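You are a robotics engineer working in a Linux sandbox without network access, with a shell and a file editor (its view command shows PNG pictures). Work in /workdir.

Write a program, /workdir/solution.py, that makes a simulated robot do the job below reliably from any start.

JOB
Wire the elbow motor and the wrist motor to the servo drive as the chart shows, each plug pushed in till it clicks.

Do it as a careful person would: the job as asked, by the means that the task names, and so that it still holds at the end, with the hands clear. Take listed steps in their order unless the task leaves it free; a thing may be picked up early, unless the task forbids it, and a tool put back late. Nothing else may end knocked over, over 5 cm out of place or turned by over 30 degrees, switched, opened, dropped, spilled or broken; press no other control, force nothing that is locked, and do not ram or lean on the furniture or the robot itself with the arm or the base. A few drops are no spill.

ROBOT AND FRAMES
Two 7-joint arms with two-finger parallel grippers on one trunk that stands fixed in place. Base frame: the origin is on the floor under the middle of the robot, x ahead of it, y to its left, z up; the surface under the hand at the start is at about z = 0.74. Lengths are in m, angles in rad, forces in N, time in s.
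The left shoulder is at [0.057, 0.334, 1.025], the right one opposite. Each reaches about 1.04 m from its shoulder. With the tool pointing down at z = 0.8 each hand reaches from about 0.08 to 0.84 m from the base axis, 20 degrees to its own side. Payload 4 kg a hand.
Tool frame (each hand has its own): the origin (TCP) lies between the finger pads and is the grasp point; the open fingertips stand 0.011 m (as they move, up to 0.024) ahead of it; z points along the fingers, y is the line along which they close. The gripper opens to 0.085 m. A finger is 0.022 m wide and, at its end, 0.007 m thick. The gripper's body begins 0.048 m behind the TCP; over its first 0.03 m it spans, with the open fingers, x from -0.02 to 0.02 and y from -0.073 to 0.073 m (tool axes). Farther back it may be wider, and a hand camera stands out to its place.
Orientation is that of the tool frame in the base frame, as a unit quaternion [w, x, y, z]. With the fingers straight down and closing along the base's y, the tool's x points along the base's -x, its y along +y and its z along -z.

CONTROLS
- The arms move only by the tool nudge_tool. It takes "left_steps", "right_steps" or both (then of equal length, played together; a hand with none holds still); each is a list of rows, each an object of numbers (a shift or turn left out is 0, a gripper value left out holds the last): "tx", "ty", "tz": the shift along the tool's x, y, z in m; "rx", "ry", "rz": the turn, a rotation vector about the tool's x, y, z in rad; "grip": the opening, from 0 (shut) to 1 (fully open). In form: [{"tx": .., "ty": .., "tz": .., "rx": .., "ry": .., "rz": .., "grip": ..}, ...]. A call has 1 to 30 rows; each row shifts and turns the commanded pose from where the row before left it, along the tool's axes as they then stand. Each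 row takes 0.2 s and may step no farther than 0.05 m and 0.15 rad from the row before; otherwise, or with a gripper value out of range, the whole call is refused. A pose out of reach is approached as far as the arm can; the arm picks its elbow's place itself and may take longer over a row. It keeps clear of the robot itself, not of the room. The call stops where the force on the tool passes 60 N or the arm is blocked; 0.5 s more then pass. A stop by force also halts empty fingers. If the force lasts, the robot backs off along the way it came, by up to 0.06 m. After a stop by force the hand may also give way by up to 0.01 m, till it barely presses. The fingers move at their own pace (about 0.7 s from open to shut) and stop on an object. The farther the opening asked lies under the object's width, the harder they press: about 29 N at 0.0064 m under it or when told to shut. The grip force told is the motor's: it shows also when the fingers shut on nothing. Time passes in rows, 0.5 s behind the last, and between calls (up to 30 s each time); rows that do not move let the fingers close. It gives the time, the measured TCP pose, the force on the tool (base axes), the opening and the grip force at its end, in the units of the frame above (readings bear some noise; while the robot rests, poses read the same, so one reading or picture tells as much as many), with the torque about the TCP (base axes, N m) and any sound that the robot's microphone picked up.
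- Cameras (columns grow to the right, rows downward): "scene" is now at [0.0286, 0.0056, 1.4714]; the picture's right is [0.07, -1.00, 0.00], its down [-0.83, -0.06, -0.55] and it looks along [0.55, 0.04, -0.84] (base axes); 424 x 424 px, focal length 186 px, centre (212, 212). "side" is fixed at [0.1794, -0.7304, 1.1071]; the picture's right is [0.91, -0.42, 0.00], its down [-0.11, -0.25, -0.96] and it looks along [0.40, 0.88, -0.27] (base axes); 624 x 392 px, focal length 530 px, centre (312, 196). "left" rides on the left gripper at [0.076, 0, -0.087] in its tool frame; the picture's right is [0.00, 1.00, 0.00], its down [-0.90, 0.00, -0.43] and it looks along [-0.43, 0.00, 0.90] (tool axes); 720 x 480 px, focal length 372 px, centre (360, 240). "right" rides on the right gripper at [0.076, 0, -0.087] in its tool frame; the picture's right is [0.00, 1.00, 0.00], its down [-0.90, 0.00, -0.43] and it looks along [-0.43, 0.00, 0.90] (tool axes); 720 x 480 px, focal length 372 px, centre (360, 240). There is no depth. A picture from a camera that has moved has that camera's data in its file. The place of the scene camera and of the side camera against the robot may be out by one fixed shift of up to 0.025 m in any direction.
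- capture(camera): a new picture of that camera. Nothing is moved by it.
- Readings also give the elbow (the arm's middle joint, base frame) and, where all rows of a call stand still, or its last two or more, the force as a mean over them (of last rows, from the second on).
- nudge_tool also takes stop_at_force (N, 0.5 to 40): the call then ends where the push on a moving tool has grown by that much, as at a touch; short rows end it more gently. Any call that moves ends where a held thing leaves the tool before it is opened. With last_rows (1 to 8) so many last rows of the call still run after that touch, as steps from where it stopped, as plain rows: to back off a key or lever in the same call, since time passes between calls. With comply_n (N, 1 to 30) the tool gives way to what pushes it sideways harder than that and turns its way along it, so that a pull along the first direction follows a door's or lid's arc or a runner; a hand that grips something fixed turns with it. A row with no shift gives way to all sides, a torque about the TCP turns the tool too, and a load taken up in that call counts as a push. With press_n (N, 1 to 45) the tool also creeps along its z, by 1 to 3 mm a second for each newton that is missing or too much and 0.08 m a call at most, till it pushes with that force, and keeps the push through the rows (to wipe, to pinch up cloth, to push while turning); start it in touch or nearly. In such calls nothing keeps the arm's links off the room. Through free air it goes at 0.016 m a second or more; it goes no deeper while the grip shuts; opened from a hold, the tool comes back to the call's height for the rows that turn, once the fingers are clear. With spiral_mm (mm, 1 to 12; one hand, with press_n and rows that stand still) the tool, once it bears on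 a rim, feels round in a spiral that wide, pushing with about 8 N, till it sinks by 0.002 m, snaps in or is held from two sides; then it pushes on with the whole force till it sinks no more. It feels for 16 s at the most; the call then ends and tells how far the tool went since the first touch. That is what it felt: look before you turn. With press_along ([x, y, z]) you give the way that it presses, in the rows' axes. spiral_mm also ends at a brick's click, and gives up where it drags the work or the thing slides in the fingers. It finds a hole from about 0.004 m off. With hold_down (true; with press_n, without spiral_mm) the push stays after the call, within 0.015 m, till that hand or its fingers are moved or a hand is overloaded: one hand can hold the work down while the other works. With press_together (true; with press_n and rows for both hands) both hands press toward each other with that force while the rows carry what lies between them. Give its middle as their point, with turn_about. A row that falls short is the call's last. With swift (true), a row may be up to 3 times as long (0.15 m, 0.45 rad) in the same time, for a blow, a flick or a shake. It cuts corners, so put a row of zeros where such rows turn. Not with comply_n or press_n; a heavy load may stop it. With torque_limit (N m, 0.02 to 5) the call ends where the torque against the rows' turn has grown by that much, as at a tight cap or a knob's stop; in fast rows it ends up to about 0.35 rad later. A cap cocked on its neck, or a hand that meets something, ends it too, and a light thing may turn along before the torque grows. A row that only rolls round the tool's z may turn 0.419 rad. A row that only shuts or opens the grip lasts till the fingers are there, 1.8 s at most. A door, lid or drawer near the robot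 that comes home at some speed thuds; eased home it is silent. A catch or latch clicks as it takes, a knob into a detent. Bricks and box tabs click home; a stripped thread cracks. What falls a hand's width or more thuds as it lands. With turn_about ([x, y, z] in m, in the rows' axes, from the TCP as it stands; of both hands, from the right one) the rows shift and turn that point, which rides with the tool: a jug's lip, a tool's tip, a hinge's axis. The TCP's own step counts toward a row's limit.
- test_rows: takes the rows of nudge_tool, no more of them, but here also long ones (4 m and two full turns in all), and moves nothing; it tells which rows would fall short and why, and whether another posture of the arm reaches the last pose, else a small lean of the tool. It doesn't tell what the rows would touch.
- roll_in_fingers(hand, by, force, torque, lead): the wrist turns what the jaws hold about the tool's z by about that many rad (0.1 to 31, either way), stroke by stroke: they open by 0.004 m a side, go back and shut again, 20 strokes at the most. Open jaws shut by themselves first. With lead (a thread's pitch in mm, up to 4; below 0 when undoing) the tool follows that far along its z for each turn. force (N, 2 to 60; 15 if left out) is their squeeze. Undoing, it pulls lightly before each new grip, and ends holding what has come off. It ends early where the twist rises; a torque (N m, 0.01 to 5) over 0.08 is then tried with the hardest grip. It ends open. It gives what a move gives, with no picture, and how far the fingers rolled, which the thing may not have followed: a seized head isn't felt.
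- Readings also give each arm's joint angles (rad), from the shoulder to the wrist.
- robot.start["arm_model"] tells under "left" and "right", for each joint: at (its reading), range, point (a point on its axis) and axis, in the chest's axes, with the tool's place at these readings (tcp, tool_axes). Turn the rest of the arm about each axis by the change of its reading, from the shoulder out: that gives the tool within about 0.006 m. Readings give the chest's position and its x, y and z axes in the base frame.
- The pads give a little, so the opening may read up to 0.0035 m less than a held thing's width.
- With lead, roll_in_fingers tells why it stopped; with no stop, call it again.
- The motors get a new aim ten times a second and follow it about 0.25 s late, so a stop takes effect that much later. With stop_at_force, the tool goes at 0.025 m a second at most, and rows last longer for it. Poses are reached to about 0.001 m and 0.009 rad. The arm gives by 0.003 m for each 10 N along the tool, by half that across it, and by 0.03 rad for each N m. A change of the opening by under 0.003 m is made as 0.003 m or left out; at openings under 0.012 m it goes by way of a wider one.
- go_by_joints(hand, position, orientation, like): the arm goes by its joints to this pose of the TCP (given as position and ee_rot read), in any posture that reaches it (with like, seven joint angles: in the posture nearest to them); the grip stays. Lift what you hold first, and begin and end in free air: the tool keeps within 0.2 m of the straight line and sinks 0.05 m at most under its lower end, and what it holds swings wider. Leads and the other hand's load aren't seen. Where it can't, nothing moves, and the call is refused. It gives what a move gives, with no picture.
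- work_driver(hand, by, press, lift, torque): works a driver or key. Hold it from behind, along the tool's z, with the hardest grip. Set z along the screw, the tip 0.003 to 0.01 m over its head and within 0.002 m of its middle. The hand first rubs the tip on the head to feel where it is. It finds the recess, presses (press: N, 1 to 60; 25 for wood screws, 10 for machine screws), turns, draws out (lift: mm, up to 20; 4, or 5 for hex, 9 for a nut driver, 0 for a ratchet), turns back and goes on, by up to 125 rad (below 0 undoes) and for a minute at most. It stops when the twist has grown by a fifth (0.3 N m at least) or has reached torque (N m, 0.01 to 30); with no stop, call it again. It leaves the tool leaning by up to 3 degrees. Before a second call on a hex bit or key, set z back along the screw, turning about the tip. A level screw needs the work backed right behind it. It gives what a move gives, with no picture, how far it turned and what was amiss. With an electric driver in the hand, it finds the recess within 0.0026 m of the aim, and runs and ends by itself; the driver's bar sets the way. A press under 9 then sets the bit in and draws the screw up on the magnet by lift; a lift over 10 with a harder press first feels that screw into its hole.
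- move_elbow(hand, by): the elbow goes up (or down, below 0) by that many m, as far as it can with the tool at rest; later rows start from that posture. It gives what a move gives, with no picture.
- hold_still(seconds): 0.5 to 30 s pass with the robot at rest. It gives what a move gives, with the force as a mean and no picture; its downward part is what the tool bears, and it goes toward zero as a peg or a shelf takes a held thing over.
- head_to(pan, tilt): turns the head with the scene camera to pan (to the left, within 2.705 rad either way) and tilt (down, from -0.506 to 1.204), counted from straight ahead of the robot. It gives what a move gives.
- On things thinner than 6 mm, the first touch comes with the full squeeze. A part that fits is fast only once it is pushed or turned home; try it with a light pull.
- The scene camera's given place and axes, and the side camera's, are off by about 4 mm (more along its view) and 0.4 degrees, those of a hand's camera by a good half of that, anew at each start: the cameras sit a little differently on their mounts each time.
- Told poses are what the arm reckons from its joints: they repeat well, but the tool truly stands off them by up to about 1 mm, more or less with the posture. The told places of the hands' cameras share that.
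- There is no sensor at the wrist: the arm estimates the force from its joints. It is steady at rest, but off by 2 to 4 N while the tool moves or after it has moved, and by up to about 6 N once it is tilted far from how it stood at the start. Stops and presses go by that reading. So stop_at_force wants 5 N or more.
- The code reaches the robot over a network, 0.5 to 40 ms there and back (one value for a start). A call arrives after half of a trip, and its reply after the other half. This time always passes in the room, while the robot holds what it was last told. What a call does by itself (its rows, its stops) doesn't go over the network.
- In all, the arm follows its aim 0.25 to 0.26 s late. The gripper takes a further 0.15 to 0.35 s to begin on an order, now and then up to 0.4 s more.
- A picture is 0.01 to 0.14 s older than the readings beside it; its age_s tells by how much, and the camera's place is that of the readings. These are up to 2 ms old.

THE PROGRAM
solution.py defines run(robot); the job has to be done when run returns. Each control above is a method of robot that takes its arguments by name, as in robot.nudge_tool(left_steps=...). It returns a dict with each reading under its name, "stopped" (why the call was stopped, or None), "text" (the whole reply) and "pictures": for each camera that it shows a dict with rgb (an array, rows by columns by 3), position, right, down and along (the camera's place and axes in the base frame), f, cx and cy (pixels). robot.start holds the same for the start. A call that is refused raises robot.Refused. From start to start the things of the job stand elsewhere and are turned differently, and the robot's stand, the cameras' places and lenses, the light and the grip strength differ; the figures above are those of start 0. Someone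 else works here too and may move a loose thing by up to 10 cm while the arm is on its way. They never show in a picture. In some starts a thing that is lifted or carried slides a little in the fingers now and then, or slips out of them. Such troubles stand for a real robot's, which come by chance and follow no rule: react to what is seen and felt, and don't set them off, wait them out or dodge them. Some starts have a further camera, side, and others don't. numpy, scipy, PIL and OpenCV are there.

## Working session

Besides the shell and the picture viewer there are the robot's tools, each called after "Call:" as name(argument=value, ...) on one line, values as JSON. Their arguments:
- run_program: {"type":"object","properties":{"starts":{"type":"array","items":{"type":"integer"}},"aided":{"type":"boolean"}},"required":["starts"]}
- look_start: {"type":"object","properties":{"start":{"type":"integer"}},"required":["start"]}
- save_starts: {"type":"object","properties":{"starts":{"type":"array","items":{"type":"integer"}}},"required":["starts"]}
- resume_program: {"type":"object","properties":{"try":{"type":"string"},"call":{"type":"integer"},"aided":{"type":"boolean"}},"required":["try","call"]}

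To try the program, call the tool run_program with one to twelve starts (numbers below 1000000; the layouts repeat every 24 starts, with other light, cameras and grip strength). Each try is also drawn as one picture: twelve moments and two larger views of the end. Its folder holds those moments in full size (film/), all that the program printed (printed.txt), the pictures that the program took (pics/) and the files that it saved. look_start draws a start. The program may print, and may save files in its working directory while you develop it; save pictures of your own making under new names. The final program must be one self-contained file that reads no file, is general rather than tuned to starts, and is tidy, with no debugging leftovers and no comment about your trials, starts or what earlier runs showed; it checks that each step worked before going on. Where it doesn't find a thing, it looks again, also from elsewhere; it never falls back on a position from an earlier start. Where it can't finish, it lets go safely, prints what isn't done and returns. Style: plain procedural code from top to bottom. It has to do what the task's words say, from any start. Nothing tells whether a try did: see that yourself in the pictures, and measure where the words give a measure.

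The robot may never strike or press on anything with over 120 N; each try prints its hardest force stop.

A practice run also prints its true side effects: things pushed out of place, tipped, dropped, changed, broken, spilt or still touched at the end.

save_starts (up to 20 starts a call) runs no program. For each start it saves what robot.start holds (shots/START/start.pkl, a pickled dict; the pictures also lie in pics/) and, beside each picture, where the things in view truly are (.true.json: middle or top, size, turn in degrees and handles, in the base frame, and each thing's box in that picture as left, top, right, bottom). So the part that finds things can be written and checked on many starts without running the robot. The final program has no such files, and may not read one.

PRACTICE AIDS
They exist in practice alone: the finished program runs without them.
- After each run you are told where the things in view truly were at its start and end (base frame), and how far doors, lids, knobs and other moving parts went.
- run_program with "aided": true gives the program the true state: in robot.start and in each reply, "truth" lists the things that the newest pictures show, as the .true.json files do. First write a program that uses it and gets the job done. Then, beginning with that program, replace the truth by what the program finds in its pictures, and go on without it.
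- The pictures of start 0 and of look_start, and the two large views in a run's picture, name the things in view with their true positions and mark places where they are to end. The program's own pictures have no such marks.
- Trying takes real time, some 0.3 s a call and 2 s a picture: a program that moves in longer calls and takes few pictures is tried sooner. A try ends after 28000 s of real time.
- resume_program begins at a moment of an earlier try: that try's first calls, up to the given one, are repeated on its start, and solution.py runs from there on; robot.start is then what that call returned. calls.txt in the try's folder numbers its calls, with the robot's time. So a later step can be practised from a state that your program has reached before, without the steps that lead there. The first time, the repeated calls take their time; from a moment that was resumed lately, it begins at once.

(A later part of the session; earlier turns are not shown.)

```bash
cd /workdir; cat src/a_head.py src/b_geom.py src/c_row.py
```

```text
"""Wire the elbow motor and the wrist motor to the servo drive with four loose leads."""
import itertools
from types import SimpleNamespace

import cv2
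import numpy as np
from scipy.optimize import least_squares
from scipy.spatial.transform import Rotation

HANDS = ('left', 'right')
SIDE = {'left': 1, 'right': -1}
UP = np.array([0.0, 0.0, 1.0])
TABLE = 0.74

# The sockets in their row, from left to right, and the pairs that the chart joins.
SOCKET_NAME = ['ELBOW power', 'ELBOW encoder', 'drive POWER A', 'drive POWER B',
               'drive ENCODER A', 'drive ENCODER B', 'WRIST power', 'WRIST encoder']
SOCKET_COLOUR = ['orange', 'green', 'orange', 'orange', 'green', 'green', 'orange', 'green']
SOCKET_Y = np.array([0.230, 0.180, 0.075, 0.025, -0.025, -0.075, -0.180, -0.230])
CHART = [(0, 2), (1, 4), (3, 6), (5, 7)]
SOCKET_HEIGHT = 0.050
RING_INNER, RING_OUTER = 0.0093, 0.0126

# A plug along its axis, counted from the middle of its coloured body.
BODY_RADIUS = {'orange': 0.0095, 'green': 0.008}
COLLAR_RADIUS = {'orange': 0.00985, 'green': 0.00835}
NOSE_RADIUS = {'orange': 0.005, 'green': 0.0035}
BOOT_END, BODY_REAR, BODY_FRONT, COLLAR_FRONT, NOSE_TIP = -0.0225, -0.0125, 0.0125, 0.023, 0.0355
BOOT_RADIUS, CHAMFER, CORD_RADIUS, CORD_LENGTH = 0.0045, 0.0021, 0.00225, 0.32

# The gripper: its full opening, and how far the nearly shut fingertips stand ahead of the TCP.
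FULL_OPENING, FINGER_TIP = 0.085, 0.0237
TUG_OPENING = 0.022

# Edges of an open finger's pad, in tool axes: from, to, and the way in which it gets darker.
PAD_EDGES = [((0.011, 0.0440, -0.024), (0.011, 0.0440, 0.004), (0, -1, 0)),
             ((0.011, 0.0492, -0.024), (0.011, 0.0492, -0.004), (0, 1, 0)),
             ((0.011, 0.0450, -0.0265), (0.011, 0.0482, -0.0265), (0, 0, -1)),
             ((-0.011, 0.0427, -0.012), (-0.011, 0.0427, 0.004), (0, 1, 0)),
             ((0.007, 0.0425, 0.0105), (-0.007, 0.0425, 0.0105), (0, 1, 0))]


# ---------------------------------------------------------------- geometry and pictures

def unit(v):
    return v / np.maximum(np.linalg.norm(v, axis=-1, keepdims=True), 1e-12)


def wrap(angle):
    return (angle + np.pi) % (2 * np.pi) - np.pi


def about_z(angle):
    c, s = np.cos(angle), np.sin(angle)
    return np.array([[c, -s, 0], [s, c, 0], [0, 0, 1.0]])


def heading(yaw, pitch=0.0):
    return np.array([np.cos(yaw) * np.cos(pitch), np.sin(yaw) * np.cos(pitch), np.sin(pitch)])


def tool_axes(yaw=0.0, lean=0.0, roll=0.0):
    """Fingers down with the camera behind them; lean tips them forward, roll tips them to the left."""
    return Rotation.from_euler('ZXY', [yaw, roll, -lean]).as_matrix() @ np.diag([-1.0, 1.0, -1.0])


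def read_pose(reply, hand):
    w, x, y, z = reply[hand + '_ee_rot']
    return np.array(reply[hand + '_position'], float), Rotation.from_quat([x, y, z, w]).as_matrix()


def make_view(picture, shift=0.0):
    """A camera's data with maps of brightness and of the two lead colours."""
    rgb = cv2.GaussianBlur(picture['rgb'].astype(np.float32), (0, 0), 0.6)
    r, g, b = cv2.split(rgb)
    return {'at': np.array(picture['position'], float) + shift,
            'axes': np.array([picture['right'], picture['down'], picture['along']], float).T,
            'f': picture['f'], 'centre': np.array([picture['cx'] - 0.5, picture['cy'] - 0.5]),
            'light': np.log((r + g + b) / 3 + 15),
            'blue': np.clip((b - r) / (b + 12) / 0.25, 0, 1),
            'green': np.clip((g - np.maximum(r, b)) / (g + 12) / 0.35, 0, 1),
            'orange': np.clip((np.minimum(r - g, g - b) / (r + 12) - 0.04) / 0.2, 0, 1),
            'green edge': (g - (r + b) / 2) / (0.45 * cv2.GaussianBlur(g + 30, (0, 0), 8)),
            'orange edge': (r - b) / (0.65 * cv2.GaussianBlur(r + 30, (0, 0), 8))}


def project(view, points):
    q = (points - view['at']) @ view['axes']
    return view['centre'] + view['f'] * q[..., :2] / np.maximum(q[..., 2:], 1e-3)


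def sample(image, pixels, outside=0.0):
    flat = np.asarray(pixels, np.float32).reshape(-1, 2)
    padded = np.vstack([flat, np.zeros((-len(flat) % 512, 2), np.float32)]).reshape(-1, 512, 2)
    values = cv2.remap(image, padded, None, cv2.INTER_LINEAR, borderValue=outside)
    return values.ravel()[:len(flat)].reshape(pixels.shape[:-1])


def look_up(view, name, points):
    return sample(view[name], project(view, points))


def in_picture(view, points, margin=3):
    pixels = project(view, points)
    return np.all((pixels > margin) & (pixels < 2 * view['centre'] - margin), axis=-1)


def find_edges(image, pixels, normals, reach, least):
    """Offsets along the normals at which the image falls most steeply, and which of them are true edges."""
    steps = np.arange(-reach - 1.0, reach + 1.01, 0.5)
    profile = sample(image, pixels[:, None] + steps[:, None] * normals[:, None], np.nan)
    fall = np.nan_to_num(profile[:, :-2] - profile[:, 2:])
    steps = steps[1:-1]
    best = 1 + np.argmax((fall * np.exp(-0.5 * (steps / (reach + 1)) ** 2))[:, 1:-1], axis=1)
    before, peak, after = (fall[np.arange(len(fall)), best + k] for k in (-1, 0, 1))
    between = np.clip(0.5 * (after - before) / np.maximum(2 * peak - before - after, 1e-6), -1, 1)
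    return steps[best] + 0.5 * between, (peak > least) & (np.abs(between) < 1)


def fit_outline(outline, start, spread, reaches, least=0.08):
    """Fit parameters so that a model's outline lies on edges in pictures.

    outline(p) lists (image, place, normals): place(p) gives the outline's pixels, and the image
    falls along the normals. Returns the parameters and the share of the outline that was found.
    """
    start, spread = np.array(start, float), np.array(spread, float)
    found, share = start.copy(), 0.0
    for reach in reaches:
        parts = []
        for image, place, normals in outline(found):
            if len(normals):
                pixels = place(found)
                offsets, good = find_edges(image, pixels, normals, reach, least)
                parts.append((place, pixels + offsets[:, None] * normals, normals, good))
        if not any(good.any() for *_, good in parts):
            return found, 0.0

        def misses(p):
            return np.concatenate([((place(p) - edge) * normals).sum(1)[good]
                                   for place, edge, normals, good in parts])

        def residuals(u):
            miss, scale = misses(start + u * spread), 0.3 + 0.1 * reach
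            return np.concatenate([np.sign(miss) * scale * np.sqrt(np.log1p((miss / scale) ** 2)), u])

        found = start + spread * least_squares(residuals, (found - start) / spread, max_nfev=25).x
        share = np.sum(np.abs(misses(found)) < 1.0) / sum(len(good) for *_, good in parts)
    return found, share


def outline_normals(view, points, tangents, outward):
    """Normals in the picture to a curve with these tangents, on the side that outward points to."""
    pixels = project(view, points)
    along = unit(project(view, points + 1e-4 * tangents) - pixels)
    normals = np.stack([along[:, 1], -along[:, 0]], 1)
    return normals * np.sign((normals * (project(view, points + 1e-4 * outward) - pixels)).sum(1))[:, None]


# ---------------------------------------------------------------- hand cameras and the row of sockets

def camera_error(picture, position, axes):
    """The shift, in tool axes, that puts the open finger pads where the picture shows them."""
    points, tangents, outward = [], [], []
    for side, (first, last, darker) in itertools.product((1, -1), PAD_EDGES):
        for point in np.linspace(first, last, 12):
            points.append(point * [1, side, 1])
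            tangents.append(unit(np.subtract(last, first)) * [1, side, 1])
            outward.append(np.multiply(darker, [1, side, 1]))
    view = make_view(picture)
    view['at'], view['axes'] = (view['at'] - position) @ axes, axes.T @ view['axes']
    points = np.array(points)
    normals = outline_normals(view, points, np.array(tangents), np.array(outward))
    span = np.arange(-0.0096, 0.0097, 0.0006)
    shifts = np.stack(np.meshgrid(span, span, span), -1).reshape(-1, 3)
    pixels = project(view, points - shifts[:, None])
    contrast = sample(view['light'], pixels - 1.5 * normals) - sample(view['light'], pixels + 1.5 * normals)
    rough = shifts[np.clip(contrast, -0.3, 0.3).mean(1).argmax()]
    return fit_outline(lambda _: [(view['light'], lambda p: project(view, points - p), normals)],
                       rough, [0.01] * 3, (3, 2, 1.5), least=0.03)


def from_row(row, points):
    """A row is (x, y, z, yaw) of the middle between its sockets; its own x points into them."""
    return row[:3] + np.asarray(points) @ about_z(row[3]).T


def to_row(row, points):
    return (np.asarray(points) - row[:3]) @ about_z(row[3])


def socket_at(row, socket):
    return from_row(row, [0, SOCKET_Y[socket], 0])


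def circle(count):
    angles = (np.arange(count) + 0.5) * 2 * np.pi / count
    return np.stack([0 * angles, np.cos(angles), np.sin(angles)], 1)


def find_label(views):
    """A rough row, from the orange and green fields on top of the drive, and how well they match."""
    x, y = np.meshgrid(np.arange(0.3, 0.95, 0.004), np.arange(-0.45, 0.45, 0.004), indexing='ij')
    plane = np.stack([x, y, np.full_like(x, TABLE + 0.076)], -1)
    best = (0.0, None)
    for view in views:
        halves = []
        for colour, shift in (('orange', -12), ('green', 12)):
            seen = look_up(view, colour, plane)
            halves.append(np.roll(cv2.blur(seen, (23, 9)) - cv2.blur(seen, (41, 31)), shift, axis=1))
        score = np.minimum(*halves)
        at = np.unravel_index(score.argmax(), score.shape)
        if score[at] > best[0]:
            best = (score[at], np.array([x[at] - 0.047, y[at], TABLE + SOCKET_HEIGHT, 0.0]))
    return best[1], best[0]


def search_rings(view, rough):
    """The row near a rough one whose coloured rings match the picture best."""
    span = np.arange(-0.036, 0.0361, 0.002)
    places = rough[:3] + np.stack(np.meshgrid(span, span, [0.0]), -1).reshape(-1, 3)
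    probes = np.vstack([circle(8) * (RING_INNER + RING_OUTER) / 2, circle(4) * 0.005, circle(4) * 0.02])
    best = (-np.inf, rough)
    for yaw in rough[3] + np.arange(-0.2, 0.201, 0.025):
        score = 0.0
        for colour, y in zip(SOCKET_COLOUR, SOCKET_Y):
            seen = look_up(view, colour, places[:, None] + (probes + [0, y, 0]) @ about_z(yaw).T)
            score = score + np.maximum(seen[:, :8].mean(1) - 1.5 * seen[:, 8:].mean(1), 0)
        if score.max() > best[0]:
            best = (score.max(), np.append(places[score.argmax()], yaw))
    return best[1]


def fit_rings(views, row, sockets, spread, reaches):
    """Refine a row on the inner and outer edges of these sockets' rings."""
    radial = circle(32)
    outward = np.vstack([radial, -radial])
    ring = np.vstack([radial * RING_OUTER, radial * RING_INNER])

    def outline(now):
        parts, turn = [], about_z(now[3]).T
        for view, socket in itertools.product(views, sockets):
            if in_picture(view, socket_at(now, socket), 20):
                points = ring + [0, SOCKET_Y[socket], 0]
                normals = outline_normals(view, from_row(now, points),
                                          np.cross(outward, [1, 0, 0]) @ turn, outward @ turn)
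                parts.append((view[SOCKET_COLOUR[socket] + ' edge'],
                              lambda p, view=view, points=points: project(view, from_row(p, points)), normals))
        return parts

    return fit_outline(outline, row, spread, reaches)
```

```bash
cd /workdir; cat src/d_plug.py src/e_motion.py
```

```text
# ---------------------------------------------------------------- plugs and cords

def plug_axis(pose):
    """A plug's pose is (x, y, z, yaw, pitch) of its body's middle; the axis points to its nose."""
    return heading(pose[3], pose[4])


def along_plug(pose, distance):
    return pose[:3] + np.multiply.outer(distance, plug_axis(pose))


def plug_profile(colour):
    """The corners (distance along the axis, radius) of a plug's side view, from the boot to the nose."""
    body, collar, nose = BODY_RADIUS[colour], COLLAR_RADIUS[colour], NOSE_RADIUS[colour]
    return np.array([(BOOT_END, BOOT_RADIUS - 0.001), (BOOT_END + 0.002, BOOT_RADIUS), (BODY_REAR - 1e-6, BOOT_RADIUS),
                     (BODY_REAR, body - CHAMFER), (BODY_REAR + CHAMFER, body), (BODY_FRONT, body),
                     (BODY_FRONT + 0.0005, collar), (COLLAR_FRONT - 0.0005, collar), (COLLAR_FRONT, nose),
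                     (NOSE_TIP - 0.001, nose), (NOSE_TIP, nose - 0.001)])


def on_body(view, colour, pose, pixels):
    """Whether the rays through these pixels meet the plug first at its coloured body."""
    rays = unit(np.c_[(pixels - view['centre']) / view['f'], np.ones(len(pixels))] @ view['axes'].T)
    eye, axis = view['at'] - pose[:3], plug_axis(pose)
    depths = np.linalg.norm(eye) + np.arange(-0.035, 0.035, 0.0002)
    s = eye @ axis + np.outer(rays @ axis, depths)
    squared = eye @ eye + np.outer(2 * rays @ eye, depths) + depths ** 2 - s ** 2
    inside = squared < np.interp(s, *plug_profile(colour).T, 0, 0) ** 2
    first = s[np.arange(len(s)), inside.argmax(1)]
    return inside.any(1) & (first >= BODY_REAR) & (first <= BODY_FRONT)


def plug_points(view, colour, pose):
    """Points on a plug's rims and on its flanks as the camera sees them, with their tangents."""
    left = heading(pose[3] + np.pi / 2)
    axes = np.array([plug_axis(pose), left, np.cross(plug_axis(pose), left)])
    profile, rim = plug_profile(colour)[:7], circle(36)
    rims = (rim * profile[:, 1, None, None] + profile[:, 0, None, None] * [1, 0, 0]).reshape(-1, 3)
    flank = np.linspace(profile[4], profile[5], 22)[1:-1]
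    eye = (axes @ (view['at'] - pose[:3]))[1:]
    flanks = []
    for side in (1, -1):
        angles = np.arctan2(eye[1], eye[0]) + side * np.arccos(np.minimum(flank[:, 1] / np.hypot(*eye), 1))
        flanks.append(np.c_[flank[:, 0], flank[:, 1] * np.cos(angles), flank[:, 1] * np.sin(angles)])
    tangents = np.vstack([np.tile(rim[:, [0, 2, 1]] * [0, 1, -1], (len(profile), 1)),
                          np.tile([1, 0, 0], (2 * len(flank), 1))])
    return pose[:3] + np.vstack([rims] + flanks) @ axes, tangents @ axes


def plug_outline(view, colour, pose, held=False):
    """The outline of a plug's coloured body, as fit_outline wants it. The pads hide a held plug's flanks."""
    points, tangents = plug_points(view, colour, pose)
    pixels = project(view, points)
    along = unit(project(view, points + 1e-4 * tangents) - pixels)
    normals = np.stack([along[:, 1], -along[:, 0]], 1)
    gap = 0.00012 * view['f'] / np.linalg.norm(pose[:3] - view['at'])
    behind, ahead = (on_body(view, colour, pose, pixels + k * gap * normals) for k in (-1, 1))
    keep = (behind != ahead) & in_picture(view, points)
    if held:
        keep &= np.abs((points - pose[:3]) @ heading(pose[3] + np.pi / 2)) < BODY_RADIUS[colour] - 0.0012
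    return (view[colour + ' edge'], lambda p: project(view, plug_points(view, colour, p)[0][keep]),
            (normals * np.where(behind, 1, -1)[:, None])[keep])


def fit_plug(views, colour, pose, spread, reaches, held=False):
    return fit_outline(lambda now: [plug_outline(view, colour, now, held) for view in views], pose, spread, reaches)


def plug_likeness(view, colour, middles, axes):
    """How much the picture looks like a plug at each of these middles with each of these axes."""
    middles, axes = np.broadcast_arrays(middles, axes)
    across = unit(np.cross(axes, middles - view['at']))
    radius = BODY_RADIUS[colour]

    def mean(name, stations, widths):
        probes = np.array(list(itertools.product(stations, widths)))
        points = (middles[..., None, :] + probes[:, :1] * axes[..., None, :] + probes[:, 1:] * across[..., None, :])
        return look_up(view, name, points).mean(-1)

    inner, outer = (-0.7 * radius, 0, 0.7 * radius), (-radius - 0.003, radius + 0.003)
    body = mean(colour, (-0.010, -0.004, 0.003, 0.009), inner)
    beside = mean(colour, (-0.009, 0, 0.009), outer)
    collar = mean(colour, (0.020, 0.024, 0.03), inner)
    shoulders = mean(colour, (-0.022, -0.028), (-0.8 * radius, 0.8 * radius))
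    cord = mean(colour, (-0.028, -0.031, -0.035), (0,))
    sheen = np.clip(mean('light', (0.020, 0.023, 0.029), (0,)) - mean('light', (-0.019, -0.021), (0,)), -0.5, 0.5)
    return body - 0.6 * beside - 0.6 * collar - 0.4 * shoulders + 0.3 * cord + 0.4 * sheen


def detect_plugs(view, row, colour, middle, half, height=0.0):
    """Poses of the plugs of a colour that lie in a rectangle of the row's frame, the clearest first."""
    xs, ys = (np.arange(m - h, m + h, 0.0015) for m, h in zip(middle, half))
    local = np.stack(np.meshgrid(xs, ys, [0.0], indexing='ij'), -1)[:, :, 0]
    plane = from_row(row, local)
    plane[..., 2] = TABLE + BODY_RADIUS[colour] + height
    thick = cv2.blur(look_up(view, colour, plane), (7, 7)) > 0.7
    thick &= (local[..., 0] < 0.015) | (np.abs(local[..., 1]) > 0.25)
    middles = plane[thick][:6000]
    if not len(middles):
        return []
    yaws = np.arange(0, 2 * np.pi, np.pi / 18)
    scores = np.array([plug_likeness(view, colour, middles, heading(yaw)) for yaw in yaws])
    best, poses = scores.max(0), []
    while best.max() > 0.8:
        k = best.argmax()
        poses.append(np.array([*middles[k], wrap(yaws[scores[:, k].argmax()]), 0.0]))
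        gaps = np.linalg.norm(middles[:, None] - along_plug(poses[-1], np.linspace(-0.008, 0.008, 5)), axis=-1)
        best[gaps.min(1) < 0.0125] = 0
    return poses


def trace_cord(view, colour, start, ends):
    """Follow the cord from one plug's boot. Gives (cost, path) for each of the other plugs that it may reach."""
    step, width = 0.005, 400
    turns = np.radians([0, 5, -5, 11, -11, 19, -19, 30, -30])

    def on_table(points):
        rays = points - view['at']
        return view['at'] + rays * (TABLE + 2 * CORD_RADIUS - view['at'][2]) / rays[..., 2:]

    def boot(pose):
        end, behind = on_table(along_plug(pose, np.array([BOOT_END, BOOT_END - 0.01])))
        return end, np.arctan2(*(behind - end)[1::-1])

    other = 'green' if colour == 'orange' else 'orange'
    goals = [boot(pose) for pose in ends]
    point, angle = boot(start)
    paths, angles, costs = point[None, None], np.array([angle]), np.zeros(1)
    arrivals = [(np.inf, None)] * len(ends)
    for count in range(1, int(1.4 * CORD_LENGTH / step)):
        parents = np.repeat(np.arange(len(angles)), len(turns))
        bends = np.tile(turns, len(angles))
        angles = angles[parents] + bends
        ahead = np.stack([np.cos(angles), np.sin(angles), 0 * angles], 1)
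        points = paths[parents, -1] + step * ahead
        seen = look_up(view, colour, points) + look_up(view, colour, points - 0.5 * step * ahead)
        hidden = np.maximum(look_up(view, other, points), 1 - look_up(view, 'blue', points))
        costs = costs[parents] + np.maximum(1 - seen / 1.5, 0) * (1 - 0.6 * hidden) + 2.0 * bends ** 2
        order = np.argsort(costs)
        cells = np.c_[points[order, :2] / 0.0012, angles[order] / 0.08].round().astype(np.int64)
        keep = order[np.sort(np.unique(cells @ [1 << 40, 1 << 20, 1], return_index=True)[1])[:width]]
        paths = np.concatenate([paths[parents[keep]], points[keep, None]], 1)
        angles, costs = angles[keep], costs[keep]
        for k, (goal, goal_angle) in enumerate(goals):
            total = (costs + (np.linalg.norm(paths[:, -1] - goal, axis=1) / 0.005) ** 2
                     + 3 * wrap(angles - goal_angle - np.pi) ** 2 + ((count * step - CORD_LENGTH) / 0.05) ** 2)
            if total.min() < arrivals[k][0]:
                arrivals[k] = (total.min(), paths[total.argmin()])
    return arrivals


# ---------------------------------------------------------------- moving the arms

def rows_along(job, hand, path, stride=0.045):
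    """Rows that take a hand in straight lines through these (position, axes)."""
    rows = []
    for (position, axes), (end, end_axes) in zip([read_pose(job.reply, hand)] + path, path):
        turn = Rotation.from_matrix(axes.T @ end_axes).as_rotvec()
        count = int(max(np.linalg.norm(end - position) / stride, np.linalg.norm(turn) / (3 * stride))) + 1
        for _ in range(count):
            values = np.concatenate([axes.T @ (end - position), turn]) / count
            rows.append(dict(zip(('tx', 'ty', 'tz', 'rx', 'ry', 'rz'), values.tolist())))
            axes = axes @ Rotation.from_rotvec(turn / count).as_matrix()
    return rows


def steps_along(job, paths, stride):
    """The arguments for nudge_tool or test_rows that play the hands' paths together."""
    steps = {hand + '_steps': rows_along(job, hand, path, stride) for hand, path in paths.items()}
    count = max(len(rows) for rows in steps.values())
    return {name: rows + [{'tx': 0.0} for _ in range(count - len(rows))] for name, rows in steps.items()}, count


def is_at(job, hand, goal):
    position, axes = read_pose(job.reply, hand)
    return (np.linalg.norm(position - goal[0]) < 0.008
            and Rotation.from_matrix(axes.T @ goal[1]).magnitude() < 0.05)


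def move(job, paths, openings=None, stride=0.045, **options):
    """Take one hand or both along their paths; tells whether they got there."""
    steps, count = steps_along(job, paths, stride)
    for hand, opening in (openings or {}).items():
        steps[hand + '_steps'][0]['grip'] = opening / FULL_OPENING
    for first in range(0, count, 30):
        job.reply = job.robot.nudge_tool(**{name: rows[first:first + 30] for name, rows in steps.items()}, **options)
        if job.reply['stopped']:
            return False
    return all(is_at(job, hand, path[-1]) for hand, path in paths.items())


def shift_hand(job, hand, shift, **options):
    position, axes = read_pose(job.reply, hand)
    return move(job, {hand: [(position + shift, axes)]}, **options)


def set_opening(job, hand, opening):
    """Open or shut the fingers; gives the opening that they reached."""
    job.reply = job.robot.nudge_tool(**{hand + '_steps': [{'grip': opening / FULL_OPENING}]})
    return job.reply[hand + '_gripper_width']


def rise(job, hand):
    """Go straight up till the fingers are clear of everything on the table."""
    height = read_pose(job.reply, hand)[0][2] - TABLE
    if height < 0.15:
        shift_hand(job, hand, (0.16 - height) * UP, stride=0.025)


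def other_hand(hand):
    return HANDS[1 - HANDS.index(hand)]


def parked(hand):
    return np.array([0.35, 0.45 * SIDE[hand], TABLE + 0.31]), tool_axes()


def in_reach(job, hand, path):
    """Whether a hand can follow a path once the other one has gone out of its way."""
    wait = [read_pose(job.reply, hand)]
    steps, _ = steps_along(job, {hand: wait + path, other_hand(hand): [parked(other_hand(hand))]}, stride=1.0)
    return 'fall short' not in job.robot.test_rows(**steps)['text']


def look(job, hand):
    picture = job.robot.capture(camera=hand)['pictures'][hand]
    return make_view(picture, read_pose(job.reply, hand)[1] @ job.camera_error[hand])
```

```bash
cd /workdir; cat src/f_survey.py src/g_plan.py
```

```text
# ---------------------------------------------------------------- surveying the table

def calibrate_cameras(job):
    for hand in HANDS:
        shift, share = camera_error(job.reply['pictures'][hand], *read_pose(job.reply, hand))
        job.camera_error[hand] = shift if share > 0.5 else np.zeros(3)


def overview(job, row, forward=0.0, outward=0.0):
    """One picture from each hand, high over the leads and with the fingers shut."""
    paths = {hand: [(from_row(row, [forward - 0.135, SIDE[hand] * (0.125 + outward), 0.335]),
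                     tool_axes(row[3], -0.13))] for hand in HANDS}
    for _ in range(2):
        if move(job, paths, dict.fromkeys(HANDS, 0.0)):
            break
    return [look(job, hand) for hand in HANDS]


def find_row(job):
    """Find the drive by its label, and from there the rings of the eight sockets."""
    views = [make_view(job.reply['pictures']['scene'])]
    for pan, tilt in ((0.0, 0.9), (0.45, 0.9), (-0.45, 0.9), (0.0, 0.6), (0.0, 1.15)):
        rough, score = find_label(views)
        if score > 0.3:
            views = overview(job, rough)
            fits = [fit_rings(views, search_rings(view, rough), range(len(SOCKET_Y)),
                              [0.01, 0.01, 0.001, 0.05], (3, 2, 1.5)) for view in views]
            row, share = max(fits, key=lambda fit: fit[1])
            if share > 0.35:
                return row
        move(job, {hand: [parked(hand)] for hand in HANDS})
        job.reply = job.robot.head_to(pan=pan, tilt=tilt)
        views = [make_view(job.robot.capture(camera='scene')['pictures']['scene'])]
    raise RuntimeError('the sockets were not found')


def seated_pose(row, socket, gap=-(NOSE_TIP - COLLAR_FRONT)):
    """The pose of a plug in line with a socket, its nose that far before it; pushed home by default."""
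    return np.array([*from_row(row, [-gap - NOSE_TIP, SOCKET_Y[socket], 0]), row[3], 0.0])


def covers(view, pose, point):
    """Whether a point falls on a plug in this picture."""
    pixels = project(view, along_plug(pose, np.linspace(-0.012, 0.012, 7)))
    scale = view['f'] / np.linalg.norm(pose[:3] - view['at'])
    return np.linalg.norm(pixels - project(view, point), axis=1).min() < 0.009 * scale


def place_plug(view, views, colour, pose):
    """Settle how high a plug from one picture lies by means of the other pictures, and refine its pose."""
    ray = view['at'] - pose[:3]
    heights = np.arange(0, 0.06, 0.003)
    middles = pose[:3] + np.outer(heights, ray / ray[2])
    seen_in, total = [view], -8 * heights
    for other in views:
        if other is not view and in_picture(other, pose[:3], 15):
            likeness = plug_likeness(other, colour, middles, plug_axis(pose))
            if (likeness - 8 * heights).max() > 0.8:
                seen_in.append(other)
                total = total + likeness
    start = np.array([*middles[total.argmax()], *pose[3:]])
    spread = [0.005, 0.005, 0.005, 0.2, 0.1] if len(seen_in) > 1 else [0.005, 0.005, 0.001, 0.2, 0.03]
    return fit_plug(seen_in, colour, start, spread, (3, 2))[0]


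def find_plugs(job, views, colour):
    """The seated plugs of a colour and the loose ones in these pictures."""
    plugs = [SimpleNamespace(colour=colour, pose=seated_pose(job.row, socket), socket=socket, mate=None, cord=None)
             for socket in sorted(job.seated) if SOCKET_COLOUR[socket] == colour]
    sightings = [(plug_likeness(view, colour, pose[:3], plug_axis(pose)), view, pose) for view in views
                 for pose in detect_plugs(view, job.row, colour, (-0.12, 0), (0.25, 0.62))]
    for _, view, pose in sorted(sightings, key=lambda sighting: -sighting[0]):
        if len(plugs) < SOCKET_COLOUR.count(colour) and not any(covers(view, p.pose, pose[:3]) for p in plugs):
            pose = place_plug(view, views, colour, pose)
            if all(np.linalg.norm(pose[:3] - p.pose[:3]) > 0.012 for p in plugs):
                plugs.append(SimpleNamespace(colour=colour, pose=pose, socket=None, mate=None, cord=None))
    return plugs


def cord_heights(points, first, last):
    """Heights along a springy cord that sags from the boots of its two plugs."""
    lengths = np.cumsum(np.r_[0, np.linalg.norm(np.diff(points, axis=0), axis=1)])
    heights = TABLE + CORD_RADIUS
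    for pose, length in ((first, lengths), (last, lengths[-1] - lengths)):
        raised = max(along_plug(pose, BOOT_END)[2] - TABLE - CORD_RADIUS, 0.001)
        heights = heights + raised * np.cos(np.minimum(length / (1.15 * np.sqrt(raised)), 1) * np.pi / 2) ** 2
    return heights


def partner(socket):
    return next(sum(pair) - socket for pair in CHART if socket in pair)


def pair_plugs(views, plugs):
    """Join plugs of one colour into leads by following their cords; leaves out what is unclear."""
    routes = {}
    for view, (i, plug) in itertools.product(views, enumerate(plugs)):
        if in_picture(view, plug.pose[:3]):
            arrivals = trace_cord(view, plug.colour, plug.pose, [p.pose for p in plugs])
            for j, (cost, path) in enumerate(arrivals):
                pair = (min(i, j), max(i, j))
                if i != j and cost < routes.get(pair, (np.inf,))[0]:
                    routes[pair] = (cost, view, path if i < j else path[::-1])
    sockets = [plug.socket for plug in plugs]
    wired = [{sockets.index(a), sockets.index(b)} for a, b in CHART if a in sockets and b in sockets]
    allowed = [pair for pair in routes if set(pair) in wired or (
        not any(set(pair) & lead for lead in wired) and None in (sockets[pair[0]], sockets[pair[1]]))]
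    choices = [[pair] for pair in allowed] + [[a, b] for a, b in itertools.combinations(allowed, 2)
                                              if not set(a) & set(b)]
    scored = sorted([(sum(min(routes[pair][0], 30) - 25 for pair in choice), choice) for choice in choices] + [(0, [])])
    for i, j in scored[0][1]:
        if all((i, j) in choice or not any({i, j} & set(pair) for pair in choice)
               for score, choice in scored if score < scored[0][0] + 4):
            _, view, path = routes[i, j]
            rays = path - view['at']
            heights = cord_heights(path, plugs[i].pose, plugs[j].pose)
            cord = view['at'] + rays * ((heights - view['at'][2]) / rays[:, 2])[:, None]
            plugs[i].mate, plugs[i].cord, plugs[j].mate, plugs[j].cord = plugs[j], cord, plugs[i], cord[::-1]


def survey(job):
    """All plugs with their mates and cords; looks from further places while any is missing."""
    views = []
    for forward, outward in ((0, 0), (-0.07, 0.14), (0.07, 0.04)):
        views += overview(job, job.row, forward, outward)
        plugs = []
        for colour in BODY_RADIUS:
            found = find_plugs(job, views, colour)
            pair_plugs(views, found)
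            plugs += found
        if len(plugs) == len(SOCKET_Y) and all(plug.mate for plug in plugs):
            break
    return plugs


# ---------------------------------------------------------------- choosing the next move

def balls(points, radius, soft=False):
    """Obstacles are rows of (x, y, z, radius, whether it yields to a touch from the side)."""
    return np.c_[points, np.broadcast_to(radius, len(points)), np.full(len(points), soft)]


def fixed_obstacles(row):
    """The tops of the housings, of the motor shafts and of the socket blocks."""
    tops = [((0.018, 0.09), (-0.255, 0.255), 0.036), ((0.045, 0.06), (-0.29, 0.29), 0.005)]
    tops += [((0, 0.018), (y - 0.014, y + 0.014), 0.014) for y in SOCKET_Y]
    points = [(x, y, z) for xs, ys, z in tops for x in np.linspace(*xs, 6)
              for y in np.linspace(*ys, int(np.ptp(ys) / 0.005) + 1)]
    return balls(from_row(row, points), 0.0)


def plug_obstacles(colour, pose):
    stations = np.linspace(BOOT_END + 0.003, NOSE_TIP - 0.003, 14)
    tapered = np.minimum(stations - BOOT_END, NOSE_TIP - stations) * 0.6 + 0.002
    return balls(along_plug(pose, stations), np.minimum(BODY_RADIUS[colour], tapered))


def obstacles_for(job, plugs, plug):
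    """Everything on the table but this plug and its half of the cord."""
    parts = [fixed_obstacles(job.row)]
    for other in plugs:
        if other is not plug:
            parts.append(plug_obstacles(other.colour, other.pose))
            if other.mate:
                parts.append(balls(other.cord[:len(other.cord) // 2 + 1], CORD_RADIUS, soft=True))
    return np.vstack(parts)


def wired_obstacles(row, socket):
    """The room that a lead will take once it joins this socket to its partner."""
    poses = [seated_pose(row, s) for s in (socket, partner(socket))]
    first, last = (along_plug(pose, BOOT_END) for pose in poses)
    depth = 0.45 * np.sqrt(CORD_LENGTH ** 2 - 1.35 * np.linalg.norm(last - first) ** 2)
    angles = np.linspace(0, np.pi, 70)[:, None]
    cord = first + (1 - np.cos(angles)) / 2 * (last - first) - np.sin(angles) * depth * heading(row[3])
    cord[:, 2] = cord_heights(cord, *poses)
    return np.vstack([plug_obstacles(SOCKET_COLOUR[socket], pose) for pose in poses]
                     + [balls(cord, CORD_RADIUS, soft=True)])


def hindrance(obstacles, position, yaw, opening):
    """How much is in the way of a gripper that comes straight down to this pose; from 1 on it is blocked."""
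    local, radii, soft = (obstacles[:, :3] - position) @ about_z(yaw), obstacles[:, 3], obstacles[:, 4] > 0
    heights = local[:, 2] + FINGER_TIP + 0.5 * radii
    ahead = np.abs(local[:, 0]) - np.interp(heights, [0.03, 0.04, 0.075, 0.095], [0.011, 0.02, 0.02, 0.04])
    aside = np.abs(local[:, 1]) - opening / 2
    thickness = np.interp(heights, [0, 0.012, 0.037, 0.05, 0.085], [0.007, 0.012, 0.02, 0.032, 0.05])
    hand_gaps = np.maximum.reduce([ahead, aside - thickness, -heights]) - radii
    tip_gaps = np.maximum.reduce([ahead, aside - 0.005, -heights]) - radii
    struck = np.interp(np.where(soft, tip_gaps, hand_gaps).min(), [-0.01, 0, 0.006], [2, 0.7, 0])
    brushed = np.interp(hand_gaps.min(), [-0.025, 0.003], [0.6, 0])
    return max(struck, brushed)


def grasp_position(colour, pose, station):
    """The TCP for a grasp, with the fingertips just off the table or just below the plug."""
    x, y, z = along_plug(pose, station)
    return np.array([x, y, max(TABLE + 0.0023, z - BODY_RADIUS[colour] - 0.001) + FINGER_TIP])


def best_grasp(obstacles, colour, pose):
    """(cost, station along the plug, opening) of the best grasp from above."""
    near = obstacles[np.argsort(np.linalg.norm(obstacles[:, :2] - pose[:2], axis=1))[:300]]
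    options = []
    for station, spare in itertools.product((0, -0.005, 0.005), (0.016, 0.009)):
        opening = 2 * BODY_RADIUS[colour] + spare
        cost = hindrance(near, grasp_position(colour, pose, station), pose[3], opening)
        options.append((cost + 30 * abs(station) + 10 * (0.016 - spare), station, opening))
    return min(options)


def best_tug(job, obstacles, plug):
    """(cost, TCP, yaw, shift) of the best pull on a plug's cord that brings the plug into the open."""
    options = [(np.inf, None, None, None)]
    for k in range(1, len(plug.cord) // 2 - 4, 2):
        point, tangent = plug.cord[k], plug.cord[k - 1] - plug.cord[k + 1]
        yaw = wrap(2 * np.arctan2(tangent[1], tangent[0])) / 2
        position = np.array([*point[:2], max(TABLE, point[2] - 0.009) + FINGER_TIP])
        grip_cost = hindrance(obstacles, position, yaw, TUG_OPENING)
        if grip_cost > 1:
            continue
        away = np.arctan2(*(point - plug.pose[:3])[1::-1])
        for turn, distance in itertools.product(np.radians([0, 30, -30, 60, -60, 90, -90]), (0.035, 0.06, 0.085)):
            shift = distance * heading(away + turn)
            pose = plug.pose + [*shift, 0, 0]
            slack = (len(plug.cord) - k) * 0.005 - np.linalg.norm(point + shift - plug.cord[-1])
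            if to_row(job.row, pose[:3])[0] > -0.19 and (plug.mate.socket is None or slack > 0.04):
                on_way = max(hindrance(obstacles, position + part * shift, yaw, 0.005) for part in (0.33, 0.67, 1))
                cost = grip_cost + on_way + 1.5 * best_grasp(obstacles, plug.colour, pose)[0]
                options.append((cost + 0.03 * k + (0.2 + 0.08 * k) * abs(turn) + 3 * distance, position, yaw, shift))
    return min(options, key=lambda option: option[0])


def socket_for(job, plugs, plug):
    """Where a loose plug is to go: its mate's partner socket, or else its own side of a free pair."""
    if plug.mate.socket is not None:
        return partner(plug.mate.socket)

    def leftness(p):
        return to_row(job.row, p.pose[:3])[1]

    pairs = [pair for pair in CHART if SOCKET_COLOUR[pair[0]] == plug.colour and not set(pair) & job.seated]
    rivals = [leftness(p) for p in plugs if p.colour == plug.colour and p is not plug and p is not plug.mate]
    middle = (leftness(plug) + leftness(plug.mate)) / 2
    pair = pairs[-1] if middle < np.mean(rivals or [0]) else pairs[0]
    return pair[0] if leftness(plug) > middle else pair[1]


def rank_moves(job, plugs):
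    """(cost, plug, socket, whether it is blocked) for each loose plug, the best move first.

    Half-wired leads come first and inner sockets before outer ones, unless that would cover another plug.
    """
    loose = [plug for plug in plugs if plug.socket is None]
    moves = []
    for plug in loose:
        if plug.mate:
            socket = socket_for(job, plugs, plug)
            grasp = best_grasp(obstacles_for(job, plugs, plug), plug.colour, plug.pose)[0]
            cost = min(grasp, 1) + 2 * (grasp >= 1) + job.failures[socket]
            wired = wired_obstacles(job.row, socket)
            for other in loose:
                if other is not plug and other is not plug.mate:
                    cost += 1.5 * min(best_grasp(wired, other.colour, other.pose)[0], 1)
            if plug.mate.socket is None:
                seated = plug_obstacles(plug.colour, seated_pose(job.row, socket))
                cost += 0.8 + 2 * abs(SOCKET_Y[socket]) + best_grasp(seated, plug.colour, plug.mate.pose)[0]
            moves.append((cost, plug, socket, grasp >= 1))
    return sorted(moves, key=lambda entry: entry[0])
```

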